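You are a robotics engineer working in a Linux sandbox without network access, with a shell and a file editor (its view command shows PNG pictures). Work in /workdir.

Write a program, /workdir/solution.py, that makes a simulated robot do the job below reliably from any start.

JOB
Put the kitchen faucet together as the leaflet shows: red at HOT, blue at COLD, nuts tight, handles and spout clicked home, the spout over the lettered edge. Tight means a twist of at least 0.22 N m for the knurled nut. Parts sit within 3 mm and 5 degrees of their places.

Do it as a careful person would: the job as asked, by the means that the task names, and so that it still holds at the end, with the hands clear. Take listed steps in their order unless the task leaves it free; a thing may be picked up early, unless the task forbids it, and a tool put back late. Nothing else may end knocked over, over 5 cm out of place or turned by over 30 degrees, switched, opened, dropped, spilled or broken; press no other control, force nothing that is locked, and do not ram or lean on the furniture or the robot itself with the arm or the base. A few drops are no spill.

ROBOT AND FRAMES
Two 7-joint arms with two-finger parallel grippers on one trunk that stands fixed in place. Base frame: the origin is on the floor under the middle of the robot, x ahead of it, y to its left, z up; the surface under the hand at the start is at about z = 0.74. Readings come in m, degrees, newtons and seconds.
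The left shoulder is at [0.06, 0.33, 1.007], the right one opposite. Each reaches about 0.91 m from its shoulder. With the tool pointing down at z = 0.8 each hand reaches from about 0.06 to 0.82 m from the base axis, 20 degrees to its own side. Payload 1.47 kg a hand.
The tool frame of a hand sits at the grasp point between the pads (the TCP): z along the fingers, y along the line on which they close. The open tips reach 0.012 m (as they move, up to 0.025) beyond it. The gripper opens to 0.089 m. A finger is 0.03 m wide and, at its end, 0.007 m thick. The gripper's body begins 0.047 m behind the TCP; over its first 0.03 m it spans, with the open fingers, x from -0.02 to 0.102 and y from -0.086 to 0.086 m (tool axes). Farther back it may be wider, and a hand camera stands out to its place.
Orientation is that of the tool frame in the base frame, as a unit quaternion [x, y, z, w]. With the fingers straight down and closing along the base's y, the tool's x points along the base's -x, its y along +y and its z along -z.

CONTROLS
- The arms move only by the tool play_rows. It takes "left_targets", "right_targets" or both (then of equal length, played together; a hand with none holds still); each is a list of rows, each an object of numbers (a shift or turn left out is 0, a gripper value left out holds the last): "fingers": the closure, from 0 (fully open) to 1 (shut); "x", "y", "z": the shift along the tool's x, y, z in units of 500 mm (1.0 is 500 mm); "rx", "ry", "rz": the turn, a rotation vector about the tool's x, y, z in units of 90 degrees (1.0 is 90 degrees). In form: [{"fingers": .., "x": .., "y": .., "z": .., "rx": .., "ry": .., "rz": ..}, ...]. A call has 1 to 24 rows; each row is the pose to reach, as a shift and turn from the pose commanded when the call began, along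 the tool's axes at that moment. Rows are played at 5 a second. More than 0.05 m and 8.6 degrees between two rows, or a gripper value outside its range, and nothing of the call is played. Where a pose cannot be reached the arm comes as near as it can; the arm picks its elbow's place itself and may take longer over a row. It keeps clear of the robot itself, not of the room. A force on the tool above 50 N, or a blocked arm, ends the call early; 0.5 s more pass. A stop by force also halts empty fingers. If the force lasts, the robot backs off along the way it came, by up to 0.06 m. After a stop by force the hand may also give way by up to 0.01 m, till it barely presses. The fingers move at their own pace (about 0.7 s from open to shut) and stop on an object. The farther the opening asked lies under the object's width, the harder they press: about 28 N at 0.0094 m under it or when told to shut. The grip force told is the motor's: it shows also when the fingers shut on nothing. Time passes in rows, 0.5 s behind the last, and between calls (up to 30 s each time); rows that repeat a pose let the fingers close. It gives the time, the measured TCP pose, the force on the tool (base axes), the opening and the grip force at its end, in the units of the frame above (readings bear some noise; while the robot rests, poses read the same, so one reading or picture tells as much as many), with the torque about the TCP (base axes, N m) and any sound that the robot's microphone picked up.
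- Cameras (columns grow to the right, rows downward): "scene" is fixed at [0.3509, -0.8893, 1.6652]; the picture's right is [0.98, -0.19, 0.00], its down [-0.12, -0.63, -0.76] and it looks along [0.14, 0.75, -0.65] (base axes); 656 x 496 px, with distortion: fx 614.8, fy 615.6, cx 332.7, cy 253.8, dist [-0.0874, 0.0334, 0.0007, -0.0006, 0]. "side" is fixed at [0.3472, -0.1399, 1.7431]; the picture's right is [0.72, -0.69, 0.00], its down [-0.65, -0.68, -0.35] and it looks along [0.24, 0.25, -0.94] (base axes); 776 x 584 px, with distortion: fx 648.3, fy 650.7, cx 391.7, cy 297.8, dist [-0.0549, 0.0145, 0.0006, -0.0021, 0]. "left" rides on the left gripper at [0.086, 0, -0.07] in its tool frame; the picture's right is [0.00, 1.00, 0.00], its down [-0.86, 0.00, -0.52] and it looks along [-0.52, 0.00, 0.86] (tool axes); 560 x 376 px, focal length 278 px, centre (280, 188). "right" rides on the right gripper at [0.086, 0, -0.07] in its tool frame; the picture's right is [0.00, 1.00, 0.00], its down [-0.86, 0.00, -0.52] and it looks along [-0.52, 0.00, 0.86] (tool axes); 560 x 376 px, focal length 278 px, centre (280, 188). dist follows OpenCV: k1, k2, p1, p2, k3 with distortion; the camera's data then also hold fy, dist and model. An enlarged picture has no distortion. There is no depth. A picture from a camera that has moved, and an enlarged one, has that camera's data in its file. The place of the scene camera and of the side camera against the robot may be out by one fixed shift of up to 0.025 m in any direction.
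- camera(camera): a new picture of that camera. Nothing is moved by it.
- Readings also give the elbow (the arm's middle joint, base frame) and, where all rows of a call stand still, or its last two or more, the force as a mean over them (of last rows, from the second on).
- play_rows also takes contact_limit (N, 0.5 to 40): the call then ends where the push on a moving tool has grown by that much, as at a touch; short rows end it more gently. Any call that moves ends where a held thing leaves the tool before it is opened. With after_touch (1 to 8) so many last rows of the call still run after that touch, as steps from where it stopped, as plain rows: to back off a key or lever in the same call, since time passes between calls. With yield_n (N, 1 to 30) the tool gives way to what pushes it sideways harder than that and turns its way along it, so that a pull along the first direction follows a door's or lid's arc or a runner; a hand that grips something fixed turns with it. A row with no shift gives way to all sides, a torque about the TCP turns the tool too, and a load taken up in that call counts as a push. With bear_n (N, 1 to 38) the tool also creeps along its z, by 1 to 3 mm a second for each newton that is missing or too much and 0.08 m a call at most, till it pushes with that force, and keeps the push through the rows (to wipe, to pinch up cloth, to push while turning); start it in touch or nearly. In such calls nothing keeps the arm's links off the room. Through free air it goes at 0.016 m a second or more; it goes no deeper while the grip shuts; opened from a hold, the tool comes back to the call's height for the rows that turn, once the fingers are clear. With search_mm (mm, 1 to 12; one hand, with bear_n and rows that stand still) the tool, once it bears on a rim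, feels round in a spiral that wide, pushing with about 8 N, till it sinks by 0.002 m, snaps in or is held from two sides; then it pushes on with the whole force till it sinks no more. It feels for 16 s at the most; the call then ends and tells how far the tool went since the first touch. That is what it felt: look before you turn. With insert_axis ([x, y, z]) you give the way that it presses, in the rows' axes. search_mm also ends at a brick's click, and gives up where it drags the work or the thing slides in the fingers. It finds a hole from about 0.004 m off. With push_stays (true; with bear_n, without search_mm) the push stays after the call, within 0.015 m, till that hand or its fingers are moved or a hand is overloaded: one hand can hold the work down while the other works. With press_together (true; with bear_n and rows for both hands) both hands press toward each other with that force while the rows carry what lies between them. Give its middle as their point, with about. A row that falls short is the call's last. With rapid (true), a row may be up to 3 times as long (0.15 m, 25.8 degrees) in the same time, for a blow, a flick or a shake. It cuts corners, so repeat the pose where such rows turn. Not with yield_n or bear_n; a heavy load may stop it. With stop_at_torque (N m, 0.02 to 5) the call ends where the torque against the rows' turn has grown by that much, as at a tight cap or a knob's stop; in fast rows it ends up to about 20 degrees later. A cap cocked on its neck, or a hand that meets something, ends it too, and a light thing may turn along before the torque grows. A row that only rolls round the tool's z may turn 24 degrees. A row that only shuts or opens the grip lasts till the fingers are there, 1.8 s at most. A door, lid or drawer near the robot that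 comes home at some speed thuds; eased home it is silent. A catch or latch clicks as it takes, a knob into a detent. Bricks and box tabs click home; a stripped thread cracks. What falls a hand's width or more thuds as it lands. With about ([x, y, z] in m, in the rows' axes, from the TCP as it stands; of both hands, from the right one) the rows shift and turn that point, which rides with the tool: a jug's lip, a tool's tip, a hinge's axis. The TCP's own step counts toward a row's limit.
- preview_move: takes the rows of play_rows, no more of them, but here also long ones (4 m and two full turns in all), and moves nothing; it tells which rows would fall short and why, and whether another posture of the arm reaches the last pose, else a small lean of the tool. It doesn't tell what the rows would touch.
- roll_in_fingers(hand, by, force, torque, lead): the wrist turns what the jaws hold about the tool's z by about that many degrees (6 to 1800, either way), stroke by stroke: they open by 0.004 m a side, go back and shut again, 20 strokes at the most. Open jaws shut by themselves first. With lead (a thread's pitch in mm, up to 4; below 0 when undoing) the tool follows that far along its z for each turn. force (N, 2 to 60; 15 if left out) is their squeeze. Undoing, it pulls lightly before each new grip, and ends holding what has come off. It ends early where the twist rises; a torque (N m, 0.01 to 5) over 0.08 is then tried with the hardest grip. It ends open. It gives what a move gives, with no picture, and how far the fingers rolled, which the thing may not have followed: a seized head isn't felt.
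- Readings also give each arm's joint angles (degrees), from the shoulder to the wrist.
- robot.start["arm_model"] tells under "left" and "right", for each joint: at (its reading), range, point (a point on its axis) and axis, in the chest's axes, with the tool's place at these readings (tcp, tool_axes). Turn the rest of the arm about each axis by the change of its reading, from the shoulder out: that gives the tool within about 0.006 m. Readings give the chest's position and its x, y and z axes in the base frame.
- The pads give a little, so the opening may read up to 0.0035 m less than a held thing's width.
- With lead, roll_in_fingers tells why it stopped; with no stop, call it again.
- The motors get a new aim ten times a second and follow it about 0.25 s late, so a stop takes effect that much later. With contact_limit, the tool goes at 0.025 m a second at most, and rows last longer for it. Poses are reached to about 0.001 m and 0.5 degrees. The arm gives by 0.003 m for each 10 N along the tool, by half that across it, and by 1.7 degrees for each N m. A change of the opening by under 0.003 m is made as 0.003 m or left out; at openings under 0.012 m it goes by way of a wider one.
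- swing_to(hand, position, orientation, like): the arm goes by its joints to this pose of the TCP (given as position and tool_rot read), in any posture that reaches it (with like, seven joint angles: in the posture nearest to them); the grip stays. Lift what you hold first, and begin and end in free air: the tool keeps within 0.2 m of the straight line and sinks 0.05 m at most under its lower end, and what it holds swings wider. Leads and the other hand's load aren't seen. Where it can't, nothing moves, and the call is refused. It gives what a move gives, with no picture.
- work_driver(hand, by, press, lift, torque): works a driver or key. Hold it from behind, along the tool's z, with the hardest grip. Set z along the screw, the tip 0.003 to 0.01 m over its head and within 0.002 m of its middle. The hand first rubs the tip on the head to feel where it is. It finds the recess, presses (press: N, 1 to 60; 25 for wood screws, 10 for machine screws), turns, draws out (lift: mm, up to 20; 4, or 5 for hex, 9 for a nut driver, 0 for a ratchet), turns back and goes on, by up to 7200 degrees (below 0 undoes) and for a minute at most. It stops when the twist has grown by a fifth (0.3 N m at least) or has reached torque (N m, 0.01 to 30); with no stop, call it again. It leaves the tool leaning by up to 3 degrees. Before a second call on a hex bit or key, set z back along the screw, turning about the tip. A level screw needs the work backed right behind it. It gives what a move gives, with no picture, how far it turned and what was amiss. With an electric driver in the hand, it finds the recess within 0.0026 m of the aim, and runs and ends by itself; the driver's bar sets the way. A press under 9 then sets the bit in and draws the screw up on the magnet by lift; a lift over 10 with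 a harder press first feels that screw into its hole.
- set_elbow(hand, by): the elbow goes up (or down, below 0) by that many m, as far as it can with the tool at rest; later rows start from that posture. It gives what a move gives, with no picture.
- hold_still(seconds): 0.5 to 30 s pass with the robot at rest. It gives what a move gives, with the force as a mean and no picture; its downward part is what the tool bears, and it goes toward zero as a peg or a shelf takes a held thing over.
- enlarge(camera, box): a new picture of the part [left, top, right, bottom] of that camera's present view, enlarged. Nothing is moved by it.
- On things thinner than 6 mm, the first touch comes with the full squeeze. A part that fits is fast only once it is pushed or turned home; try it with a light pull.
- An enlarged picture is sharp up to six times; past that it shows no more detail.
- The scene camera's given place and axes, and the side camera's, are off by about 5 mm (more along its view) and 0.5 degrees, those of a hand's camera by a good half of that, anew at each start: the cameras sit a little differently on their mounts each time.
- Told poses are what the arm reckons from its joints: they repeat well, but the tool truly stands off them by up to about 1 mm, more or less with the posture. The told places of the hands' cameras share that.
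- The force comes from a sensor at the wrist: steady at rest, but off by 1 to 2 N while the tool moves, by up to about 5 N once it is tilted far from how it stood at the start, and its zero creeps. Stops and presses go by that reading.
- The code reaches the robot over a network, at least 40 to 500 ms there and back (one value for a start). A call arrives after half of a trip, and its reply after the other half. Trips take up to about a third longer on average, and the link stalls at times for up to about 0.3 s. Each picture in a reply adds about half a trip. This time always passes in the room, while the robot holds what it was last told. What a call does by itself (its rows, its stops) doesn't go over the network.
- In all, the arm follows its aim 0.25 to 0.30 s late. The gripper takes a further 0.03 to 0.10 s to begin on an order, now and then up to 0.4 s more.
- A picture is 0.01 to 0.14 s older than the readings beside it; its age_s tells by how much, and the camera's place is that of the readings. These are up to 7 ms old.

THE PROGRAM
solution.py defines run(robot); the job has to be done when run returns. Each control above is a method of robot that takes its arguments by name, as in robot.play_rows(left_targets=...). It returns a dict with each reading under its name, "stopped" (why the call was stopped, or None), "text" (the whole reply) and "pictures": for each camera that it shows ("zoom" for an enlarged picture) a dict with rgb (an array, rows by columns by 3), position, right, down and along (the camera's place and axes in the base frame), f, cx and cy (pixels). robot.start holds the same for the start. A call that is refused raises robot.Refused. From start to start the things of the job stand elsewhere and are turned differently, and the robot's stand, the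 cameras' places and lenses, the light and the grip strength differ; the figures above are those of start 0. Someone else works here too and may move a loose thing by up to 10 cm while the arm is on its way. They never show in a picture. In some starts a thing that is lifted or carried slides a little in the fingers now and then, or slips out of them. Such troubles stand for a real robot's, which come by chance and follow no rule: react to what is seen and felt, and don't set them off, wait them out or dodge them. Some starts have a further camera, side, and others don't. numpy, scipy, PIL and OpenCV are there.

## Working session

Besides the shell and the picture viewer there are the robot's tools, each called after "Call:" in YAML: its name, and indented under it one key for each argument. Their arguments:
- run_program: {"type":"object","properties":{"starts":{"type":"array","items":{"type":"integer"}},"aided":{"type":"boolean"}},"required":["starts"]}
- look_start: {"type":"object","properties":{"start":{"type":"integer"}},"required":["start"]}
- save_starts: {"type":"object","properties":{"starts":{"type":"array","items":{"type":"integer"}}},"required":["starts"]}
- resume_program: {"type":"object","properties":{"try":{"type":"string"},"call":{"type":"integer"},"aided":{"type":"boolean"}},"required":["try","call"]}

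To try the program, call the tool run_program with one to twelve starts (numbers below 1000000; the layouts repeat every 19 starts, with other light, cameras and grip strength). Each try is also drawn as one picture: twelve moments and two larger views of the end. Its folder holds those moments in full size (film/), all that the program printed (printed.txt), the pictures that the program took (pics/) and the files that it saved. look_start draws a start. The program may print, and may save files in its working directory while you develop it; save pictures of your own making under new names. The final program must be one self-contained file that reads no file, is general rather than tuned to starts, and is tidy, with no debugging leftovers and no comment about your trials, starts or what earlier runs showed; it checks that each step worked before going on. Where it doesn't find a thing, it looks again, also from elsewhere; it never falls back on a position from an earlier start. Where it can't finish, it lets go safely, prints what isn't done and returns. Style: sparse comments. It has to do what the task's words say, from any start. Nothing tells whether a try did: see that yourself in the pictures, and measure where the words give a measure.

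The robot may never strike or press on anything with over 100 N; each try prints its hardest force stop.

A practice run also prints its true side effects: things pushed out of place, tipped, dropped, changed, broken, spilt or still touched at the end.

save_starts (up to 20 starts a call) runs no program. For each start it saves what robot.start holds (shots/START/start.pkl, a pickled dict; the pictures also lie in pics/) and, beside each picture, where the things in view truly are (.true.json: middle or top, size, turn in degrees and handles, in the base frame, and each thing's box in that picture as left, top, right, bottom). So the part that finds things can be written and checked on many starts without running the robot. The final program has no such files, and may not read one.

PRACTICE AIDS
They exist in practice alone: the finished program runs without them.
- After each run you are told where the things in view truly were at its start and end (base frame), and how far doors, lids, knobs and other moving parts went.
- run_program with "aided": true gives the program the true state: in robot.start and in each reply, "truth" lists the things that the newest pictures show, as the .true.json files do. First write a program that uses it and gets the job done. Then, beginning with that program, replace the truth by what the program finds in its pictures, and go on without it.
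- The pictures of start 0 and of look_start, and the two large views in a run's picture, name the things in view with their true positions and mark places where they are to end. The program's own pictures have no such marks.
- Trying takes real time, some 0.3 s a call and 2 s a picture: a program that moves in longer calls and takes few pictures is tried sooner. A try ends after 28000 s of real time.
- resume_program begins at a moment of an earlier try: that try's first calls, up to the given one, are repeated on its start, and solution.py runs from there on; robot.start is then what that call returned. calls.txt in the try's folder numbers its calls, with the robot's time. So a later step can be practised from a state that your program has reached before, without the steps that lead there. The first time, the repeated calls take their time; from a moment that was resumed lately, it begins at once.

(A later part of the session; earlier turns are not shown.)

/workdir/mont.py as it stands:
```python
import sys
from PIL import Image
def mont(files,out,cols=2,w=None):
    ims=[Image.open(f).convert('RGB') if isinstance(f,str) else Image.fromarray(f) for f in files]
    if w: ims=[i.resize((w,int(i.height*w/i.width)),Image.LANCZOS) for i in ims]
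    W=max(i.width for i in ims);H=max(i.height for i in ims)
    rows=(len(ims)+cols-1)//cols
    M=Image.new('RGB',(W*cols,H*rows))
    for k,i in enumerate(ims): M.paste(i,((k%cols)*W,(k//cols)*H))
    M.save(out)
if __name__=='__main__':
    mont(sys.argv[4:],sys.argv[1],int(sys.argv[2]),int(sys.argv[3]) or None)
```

View /workdir/v/a.png

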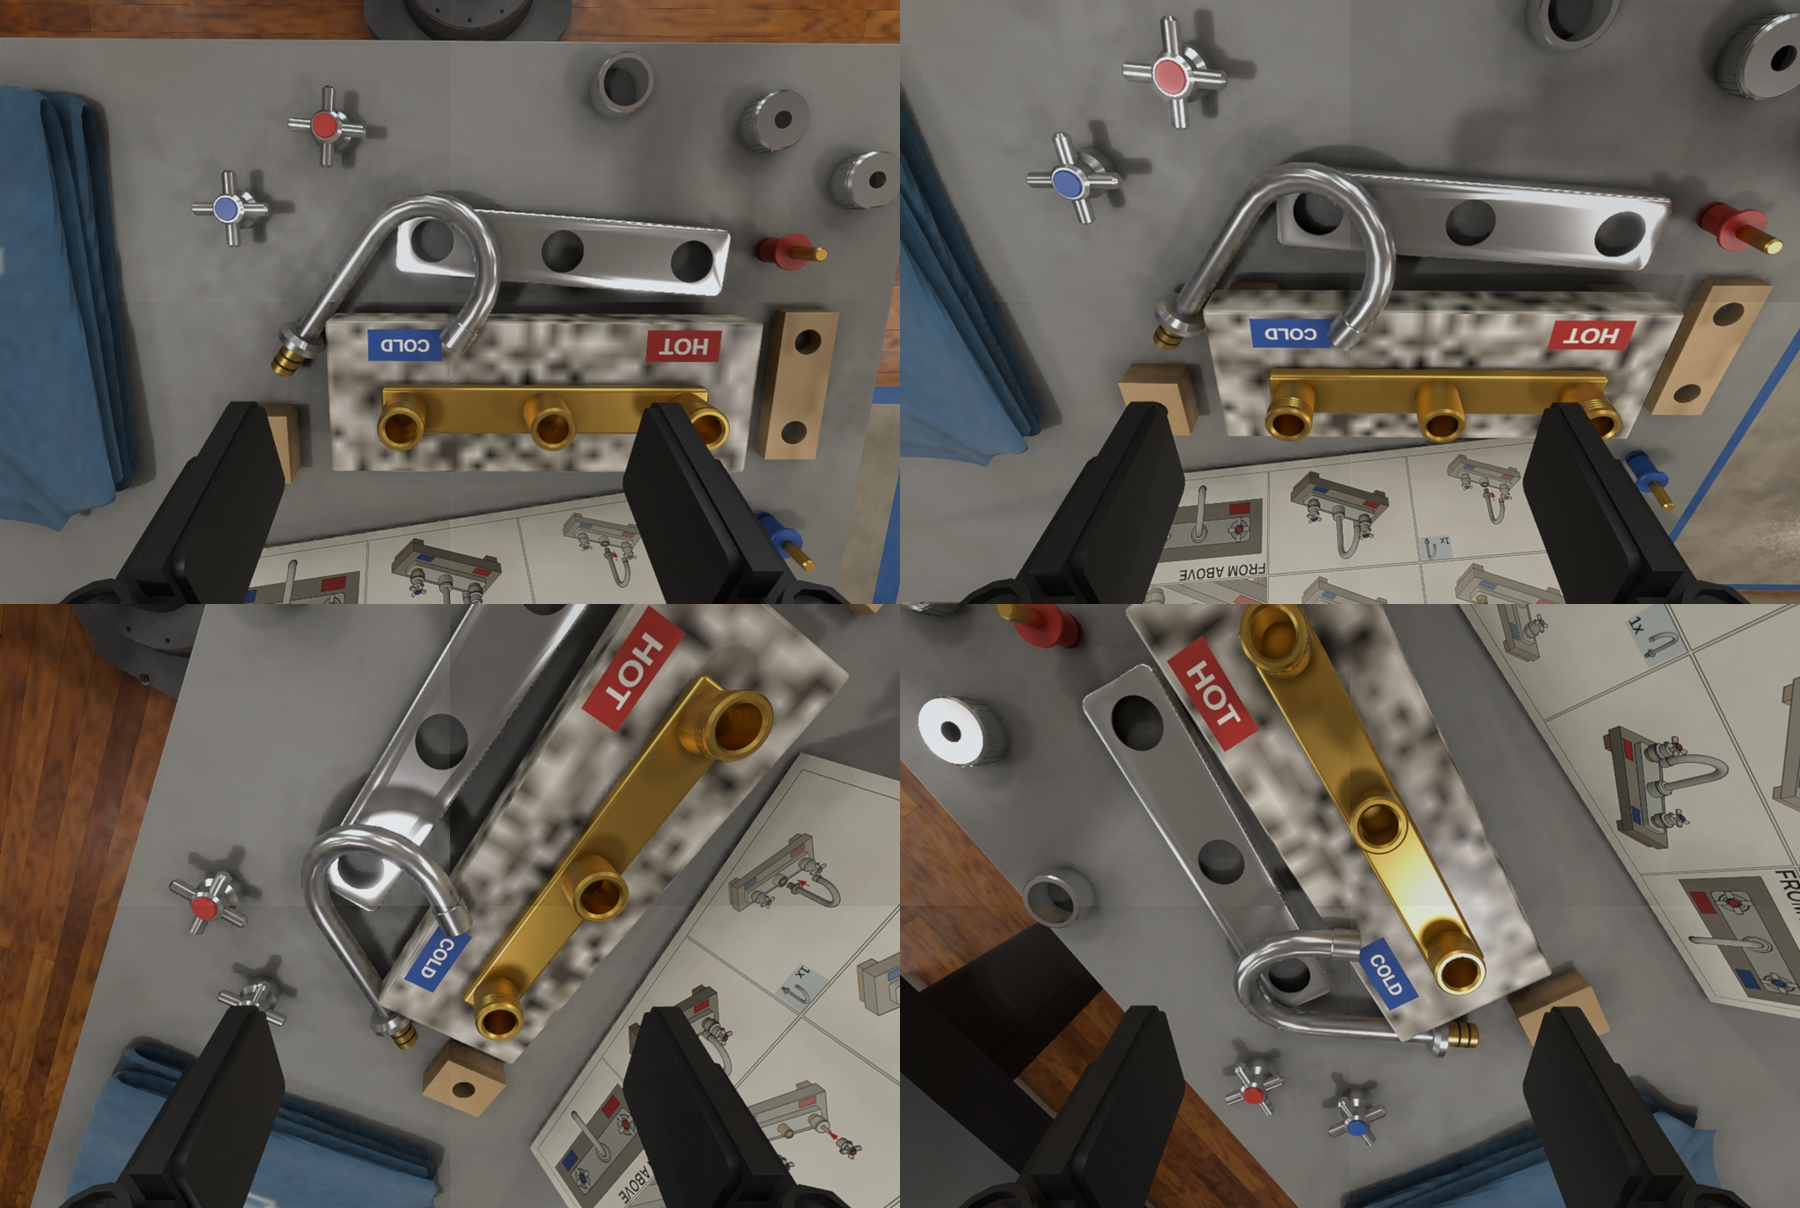

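View /workdir/v/b.png

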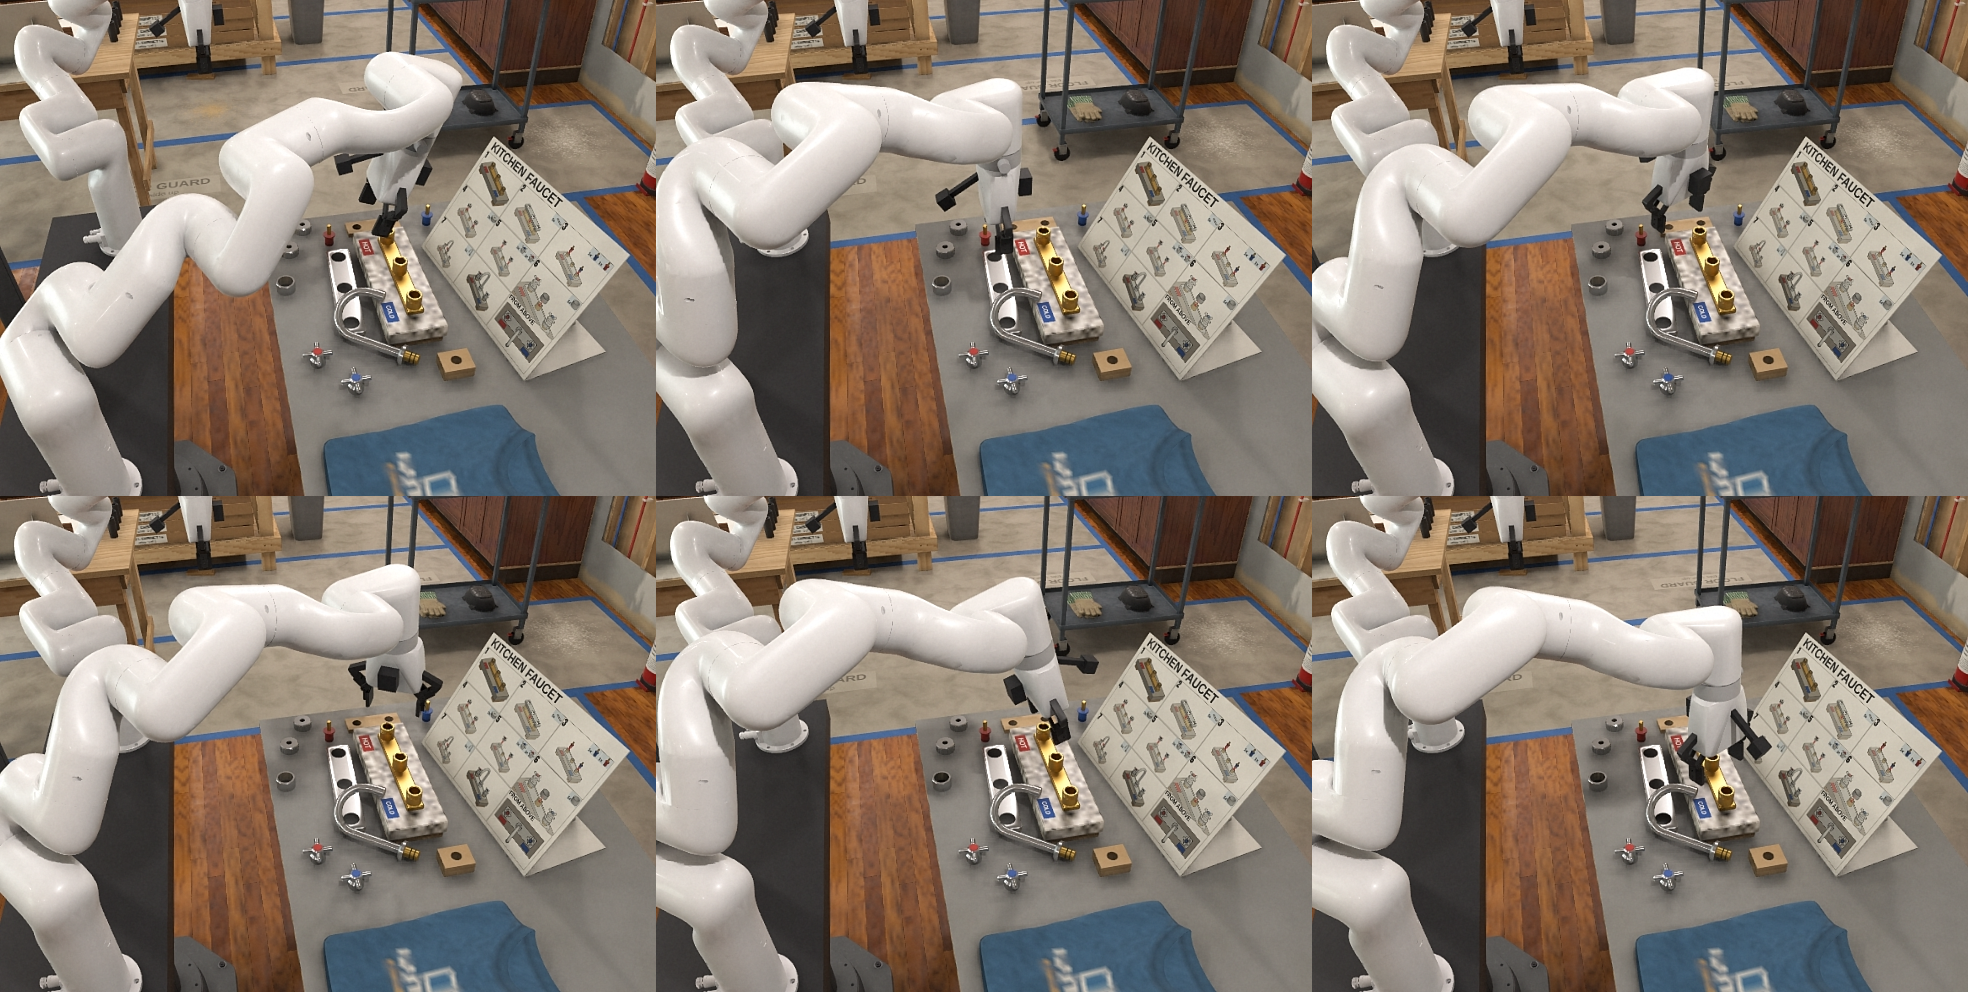

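```bash
cd /workdir; python3 - <<'E'
import pickle
from mont import mont
L=pickle.load(open('runs/004_start0/log.pkl','rb'))
mont([L[i]['pic']['rgb'] for i in (106,99,76,107,108,109,54,55,56,110,23,24)],'v/a.png',3)
M=[l['pic']['rgb'] for l in L if l['pic']['rgb'].shape[1]==1120]
mont([M[7],M[14]],'v/b.png',2,1000)
E
```

```text
(no output)
```

View /workdir/v/a.png

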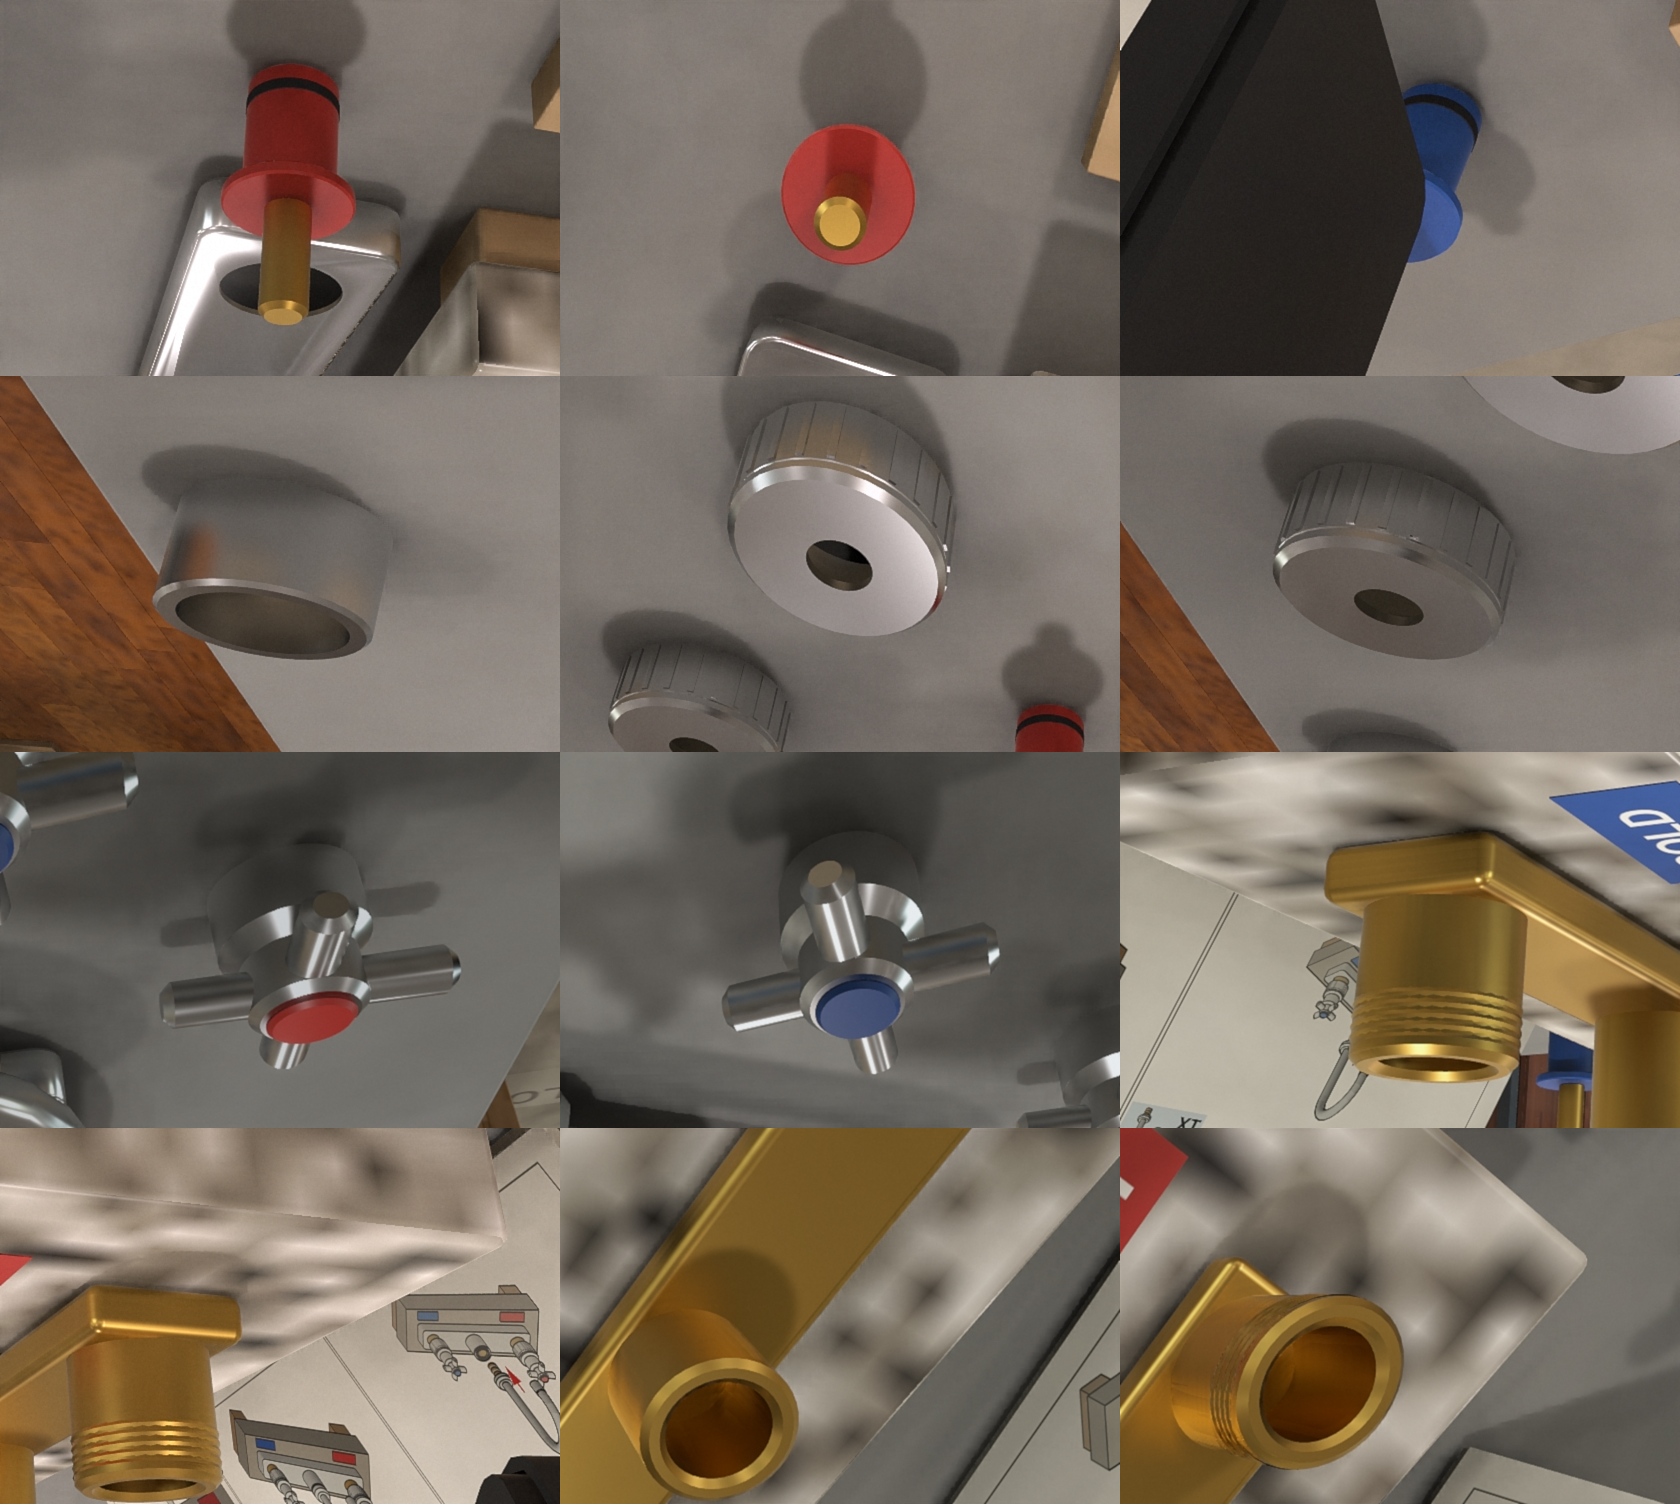

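View /workdir/v/b.png

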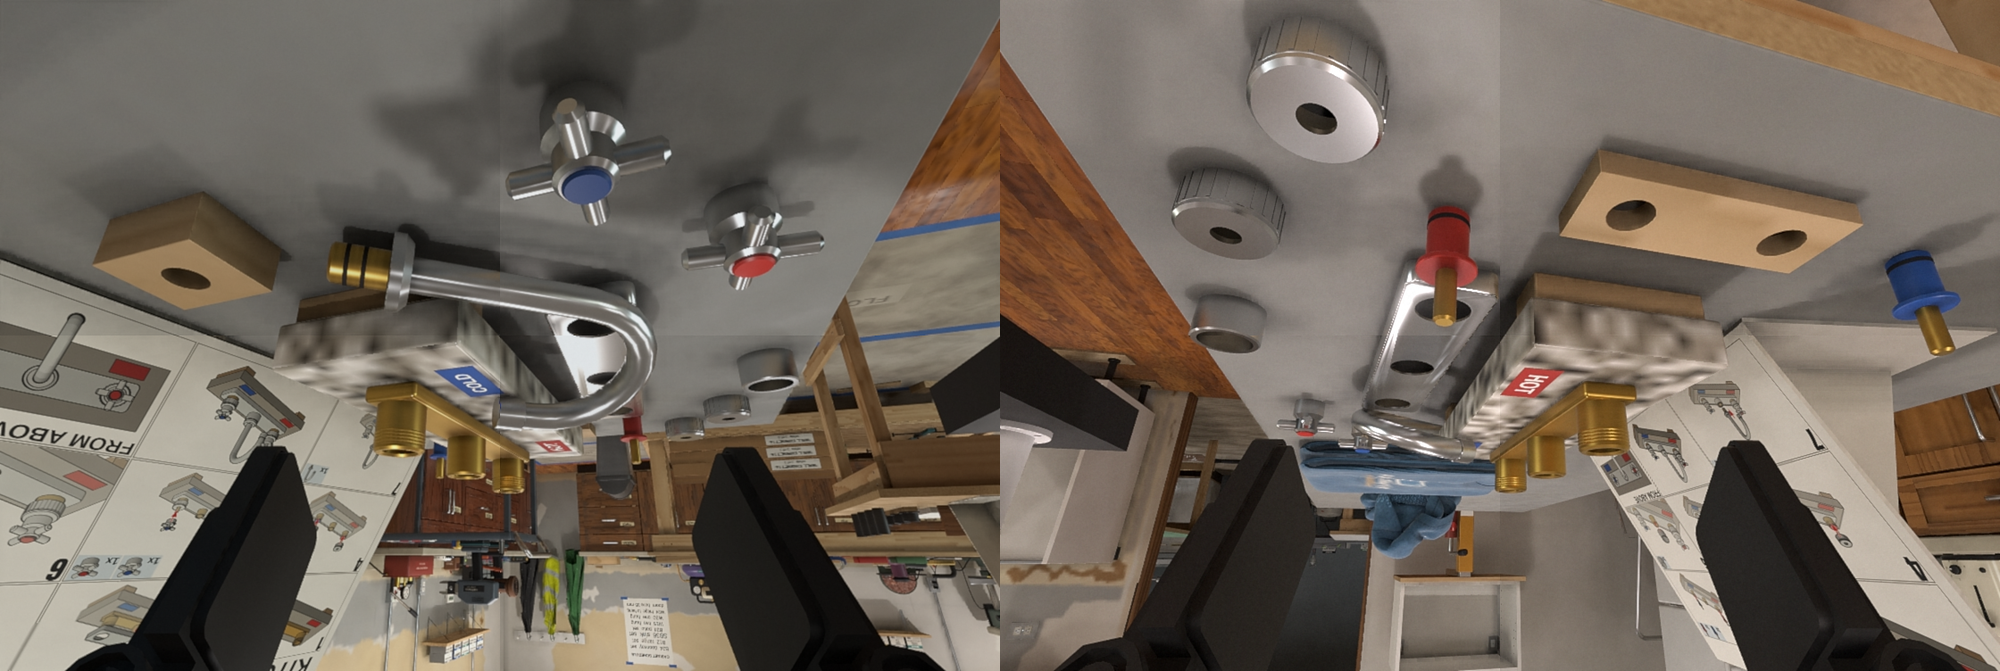

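```bash
cd /workdir; cat > ba0.py <<'E'
import pickle,cv2,numpy as np,time
from scipy.optimize import least_squares
from xl import *
L=pickle.load(open('runs/004_start0/log.pkl','rb'))
def Rc(p): return np.stack([p['right'],p['down'],p['along']],1)
for l in L:
    if l['pose'] is not None and l['pic']['rgb'].shape[1]==1120:
        p,R=l['pose']; print(l['cam'],np.round(R.T@(l['pic']['position']-p),4),np.round(Rot.from_matrix(R.T@Rc(l['pic'])).as_rotvec(degrees=True),2))
out={}
for h in('right','left'):
    V=[l['pic'] for l in L if l['cam']==h and l['pic']['rgb'].shape[1]==1120]
    sift=cv2.SIFT_create(4000,contrastThreshold=0.02)
    F=[]
    for p in V:
        g=cv2.cvtColor(p['rgb'],cv2.COLOR_RGB2GRAY)
        k,d=sift.detectAndCompute(g,(cv2.erode((cv2.blur(g,(15,15))>40).astype(np.uint8),np.ones((9,9)))))
        uv=np.array([q.pt for q in k])
        F.append((uv,d))
    for off in (0.25,-0.25,0.5,0.0):
      I=[];J=[];A=[];B=[]
      for i in range(len(V)):
        for j in range(i):
            m=cv2.BFMatcher().knnMatch(F[i][1],F[j][1],k=2)
            for a,b in m:
                if a.distance<0.75*b.distance:
                    I.append(i);J.append(j)
                    A.append([*(F[i][0][a.queryIdx]+off-[V[i]['cx'],V[i]['cy']])/V[i]['f'],1]);B.append([*(F[j][0][a.trainIdx]+off-[V[j]['cx'],V[j]['cy']])/V[j]['f'],1])
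      I,J,A,B=map(np.array,(I,J,A,B))
      C=np.array([p['position'] for p in V]);R=np.array([Rc(p) for p in V])
      def res(x,full=False):
        c=C+R@x[:3]*1e-3; r=R@Rot.from_rotvec(x[3:6],degrees=True).as_matrix()
        a=np.einsum('nij,nj->ni',r[I],A);b=np.einsum('nij,nj->ni',r[J],B)
        n=np.cross(a,b); nn=np.linalg.norm(n,axis=1); d=c[J]-c[I]
        s=np.einsum('ni,ni->n',np.cross(d,b),n)/nn**2;t=np.einsum('ni,ni->n',np.cross(d,a),n)/nn**2
        e=np.einsum('ni,ni->n',d,n)/nn/np.hypot(s,t)*556
        if full: return e,c[I]+a*s[:,None],s,t
        return e[ok]
      e,P,s,t=res(np.zeros(6),True)
      ok=(abs(e)<12)&(s>0.1)&(t>0.1)&(P[:,2]>0.72)&(P[:,2]<1.05)&(s<0.7)
      x=np.zeros(6)
      for fs in(3,1,0.4): 
        r=least_squares(res,x,loss='cauchy',f_scale=fs);x=r.x
      e=res(x); cov=np.linalg.inv(r.jac.T@r.jac)*0.3**2
      print(h,off,ok.sum(),np.round(x,2),np.median(abs(e)),(abs(e)<1).sum(),np.round(np.sqrt(np.diag(cov)),2))
      if off==0.25: out[h]=x
pickle.dump(out,open('cal0.pkl','wb'))
E
python3 ba0.py
python3 - <<'E'
import cv2,numpy as np
im=cv2.imread('/workdir/runs/002_start0/pics/007_zoom.png')
src=np.float32([[116,252],[436,453],[360,537],[51,336]])
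dst=np.float32([[50,50],[50+900,50],[950,50+300],[50,350]])
cv2.imwrite('/workdir/v/a.png',cv2.warpPerspective(im,cv2.getPerspectiveTransform(src,dst),(1000,550)))
E
```

```text
right [ 0.0864  0.0004 -0.069 ] [-24.4  -24.45  87.5 ]
right [ 0.0863  0.0001 -0.0686] [-24.37 -24.35  87.58]
right [ 0.0863 -0.0002 -0.0686] [-24.33 -24.41  87.5 ]
right [ 0.0859 -0.0002 -0.0688] [-24.33 -24.43  87.57]
right [ 0.0855 -0.0001 -0.0684] [-24.34 -24.53  87.53]
right [ 0.086  -0.0002 -0.0685] [-24.48 -24.53  87.56]
right [ 0.0865  0.0002 -0.0683] [-24.44 -24.28  87.64]
right [ 0.0872  0.0005 -0.0686] [-24.52 -24.42  87.59]
left [ 0.0861 -0.0004 -0.0698] [-24.31 -24.26  87.52]
left [ 0.0859 -0.0005 -0.0696] [-24.43 -24.24  87.55]
left [ 0.0864  0.0001 -0.0692] [-24.47 -24.38  87.61]
left [ 0.0862  0.0002 -0.0693] [-24.48 -24.48  87.53]
left [ 0.0859  0.0004 -0.069 ] [-24.34 -24.49  87.58]
left [ 0.0861  0.0002 -0.0694] [-24.33 -24.36  87.53]
left [ 0.0862  0.0002 -0.0691] [-24.33 -24.42  87.53]
right 0.25 2625 [-1.21 -3.63  5.04  0.12  0.03 -0.13] 0.2880933154021975 2302 [0.05 0.05 0.19 0.01 0.01 0.01]
right -0.25 2628 [-1.02 -3.5   5.06  0.1   0.04 -0.12] 0.2838291041637883 2303 [0.05 0.06 0.19 0.01 0.01 0.01]
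right 0.5 2624 [-1.3  -3.7   5.02  0.13  0.02 -0.13] 0.29328674663636645 2301 [0.05 0.05 0.19 0.01 0.01 0.01]
right 0.0 2625 [-1.12 -3.56  5.05  0.11  0.03 -0.13] 0.2834470036905462 2304 [0.05 0.06 0.19 0.01 0.01 0.01]
left 0.25 985 [-1.82 -1.52  6.11  0.31  0.14 -0.16] 0.2910387051032906 808 [0.09 0.08 0.26 0.01 0.02 0.04]
left -0.25 984 [-1.7  -1.42  6.34  0.29  0.16 -0.19] 0.29568586597191365 807 [0.09 0.08 0.26 0.01 0.02 0.04]
left 0.5 986 [-1.88 -1.56  6.    0.32  0.13 -0.14] 0.29146331046415475 808 [0.09 0.08 0.26 0.01 0.02 0.04]
left 0.0 985 [-1.76 -1.47  6.22  0.3   0.15 -0.17] 0.2920281615443696 809 [0.09 0.08 0.26 0.01 0.02 0.04]
```

View /workdir/v/a.png

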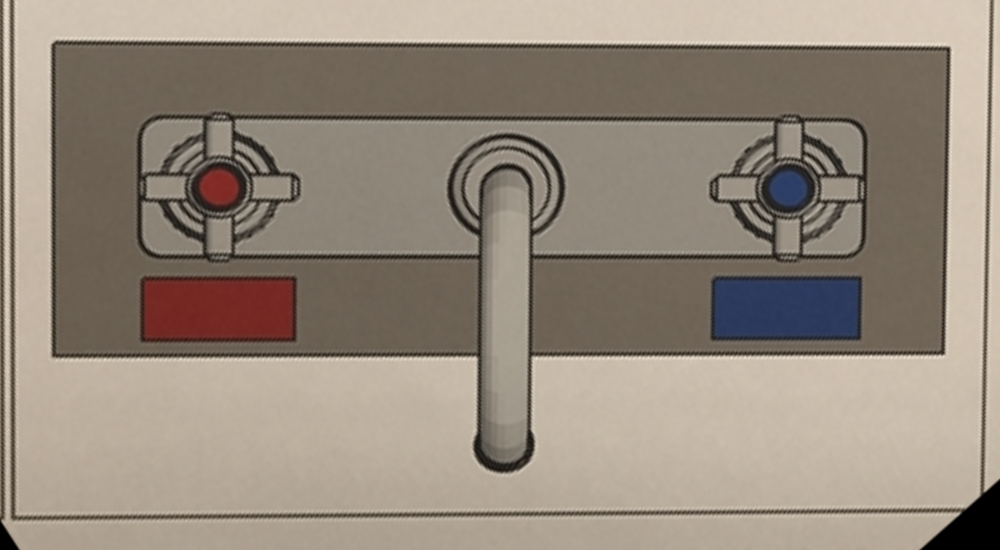

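```bash
cd /workdir; cat > meas.py <<'E'
import pickle,cv2,numpy as np
from xl import *
from mont import mont
L=pickle.load(open('runs/004_start0/log.pkl','rb'))
cal=pickle.load(open('cal0.pkl','rb'))
class V:
    def __init__(s,l):
        p=l['pic']; x=cal[l['cam']]; R=np.stack([p['right'],p['down'],p['along']],1)
        s.c=p['position']+R@x[:3]*1e-3; s.R=R@Rot.from_rotvec(x[3:],degrees=True).as_matrix()
        s.f=p['f'];s.pp=np.array([p['cx'],p['cy']])-0.5; s.rgb=p['rgb']; s.tag=l['tag']; s.cam=l['cam']
    def proj(s,P):
        d=(np.asarray(P)-s.c)@s.R; return s.pp+s.f*d[...,:2]/d[...,2:]
    def ray(s,uv):
        d=s.R@np.r_[(np.array(uv)-s.pp)/s.f,1]; return d/np.linalg.norm(d)
    def plane(s,o,u,v,w,h,res):
        a=np.arange(-w/2,w/2,res);b=np.arange(h/2,-h/2,-res)
        uv=s.proj(np.array(o)+a[None,:,None]*np.array(u)+b[:,None,None]*np.array(v)).astype(np.float32)
        return cv2.remap(s.rgb,uv,None,cv2.INTER_CUBIC)
VS={i:V(l) for i,l in enumerate(L) if l['cam'] in cal}
BIG=[v for v in VS.values() if v.rgb.shape[1]==1120]
def grid(im,w,h,res,step,x0=0,y0=0):
    im=im.copy()
    for k in range(-int(w/2/step),int(w/2/step)+1):
        u=int(round((k*step+w/2)/res)); im[::4,min(u,im.shape[1]-1)]=(0,255,0); cv2.putText(im,'%g'%round(1000*(k*step+x0)),(u+1,10),0,0.35,(255,255,0))
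    for k in range(-int(h/2/step),int(h/2/step)+1):
        u=int(round((h/2-k*step)/res)); im[min(u,im.shape[0]-1),::4]=(0,255,0); cv2.putText(im,'%g'%round(1000*(k*step+y0)),(0,u-1),0,0.35,(255,255,0))
    return im
E
python3 - <<'E'
from meas import *
ims=[]
for z in (0.775,0.78,0.785,0.81,0.815,0.82):
    S=np.array([v.plane([0.67,0.05,z],[0,-1,0],[1,0,0],0.4,0.16,0.0005) for v in BIG])
    ims.append(grid(np.median(S[[0,1,2,3,4,5,8,10,11,12,13]],0).astype(np.uint8),0.4,0.16,0.0005,0.02,-0.05,0.67))
mont(ims,'v/a.png',2)
E
```

```text
(no output)
```

View /workdir/v/a.png

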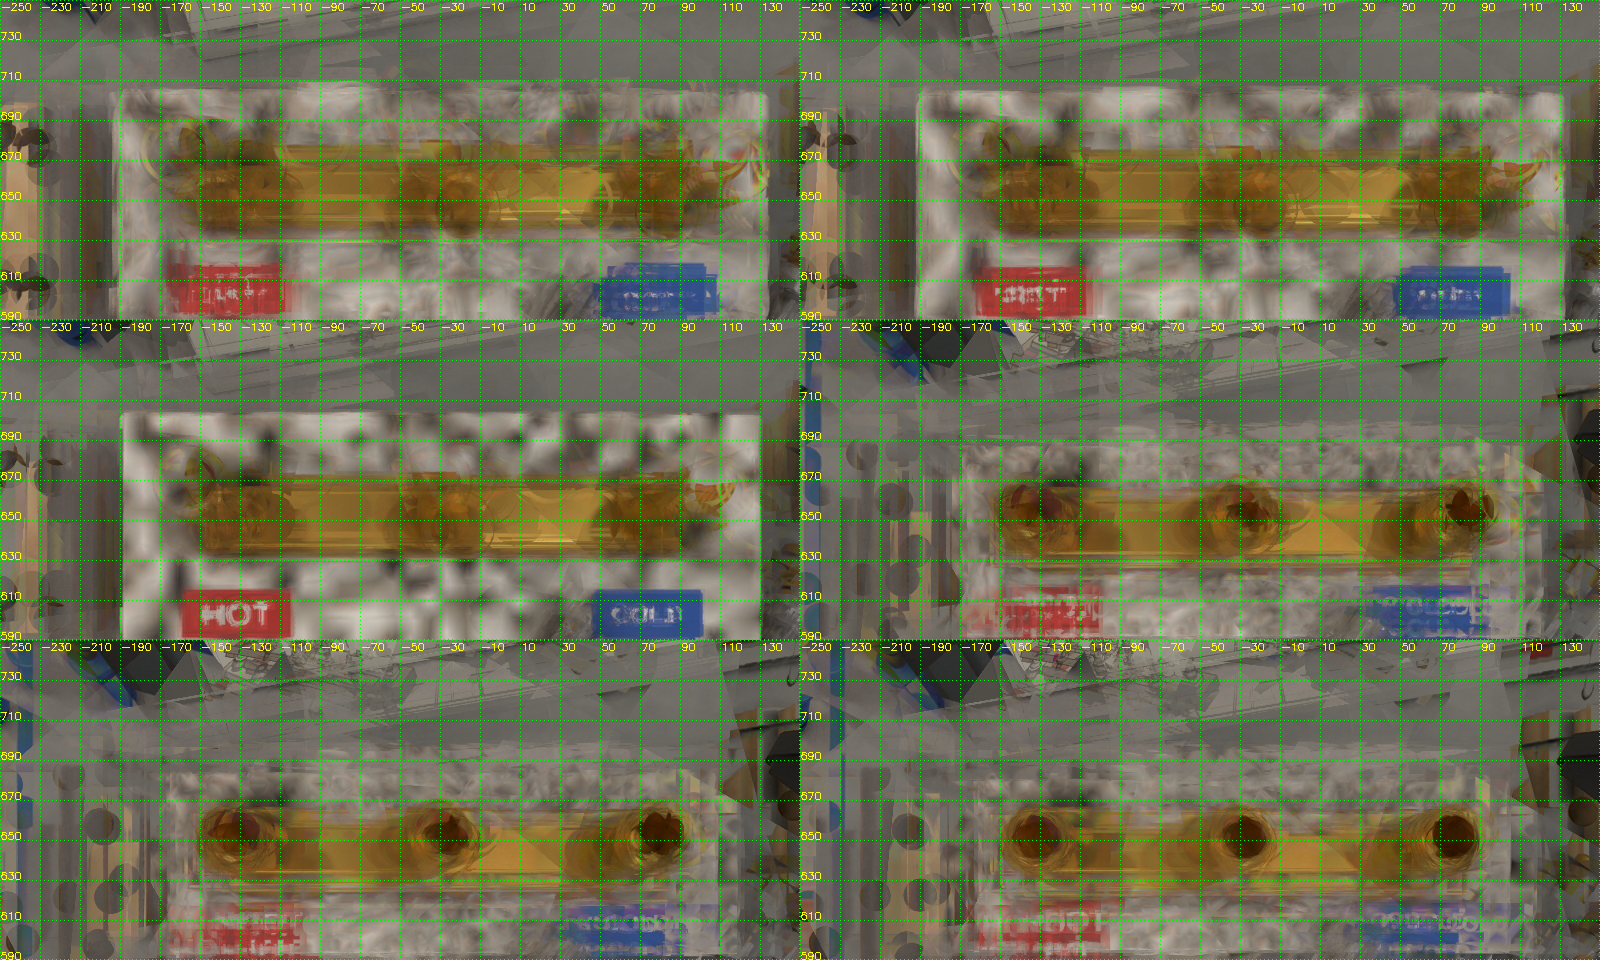

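```bash
cd /workdir; python3 - <<'E'
from meas import *
from scipy.optimize import minimize
def sharp(c,z,w,res=0.0004):
    S=[]
    for v in BIG:
        uv=v.proj([c[0],c[1],z])
        if 60<uv[0]<1060 and 60<uv[1]<480 and (v.c[2]-z)/np.linalg.norm(v.c-[c[0],c[1],z])>0.55: S.append(v.plane([c[0],c[1],z],[0,-1,0],[1,0,0],w,w,res))
    return np.array(S)
ims=[]
for c,z in [((0.652,0.028),0.823),((0.652,-0.074),0.823),((0.652,0.13),0.823),((0.535,0.218),0.771),((0.535,0.218),0.796),((0.415,0.086),0.7635),((0.481,0.282),0.76),((0.448,-0.128),0.774),((0.448,-0.128),0.767),((0.537,0.049),0.756),((0.544,0.15),0.756),((0.66,-0.2),0.765)]:
    S=sharp(c,z,0.07,0.00015); ims.append(grid(np.median(S,0).astype(np.uint8),0.07,0.07,0.00015,0.005))
mont(ims,'v/a.png',4)
ims=[]
for i,c in [(106,(0.535,0.218)),(107,(0.415,0.086)),(109,(0.439,0.205)),(108,(0.481,0.282)),(54,(0.448,-0.128)),(55,(0.506,-0.202)),(56,(0.652,-0.074)),(110,(0.652,0.13))]:
    v=VS[i]; d=np.r_[np.array(c)-v.c[:2],0]; d/=np.linalg.norm(d); z=0.77 if i not in(56,110) else 0.81
    ims.append(grid(v.plane([*c,z],np.cross(d,[0,0,1]),[0,0,1],0.07,0.07,0.00015),0.07,0.07,0.00015,0.005,0,z-0.74))
mont(ims,'v/b.png',4)
E
```

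```text
(no output)
```

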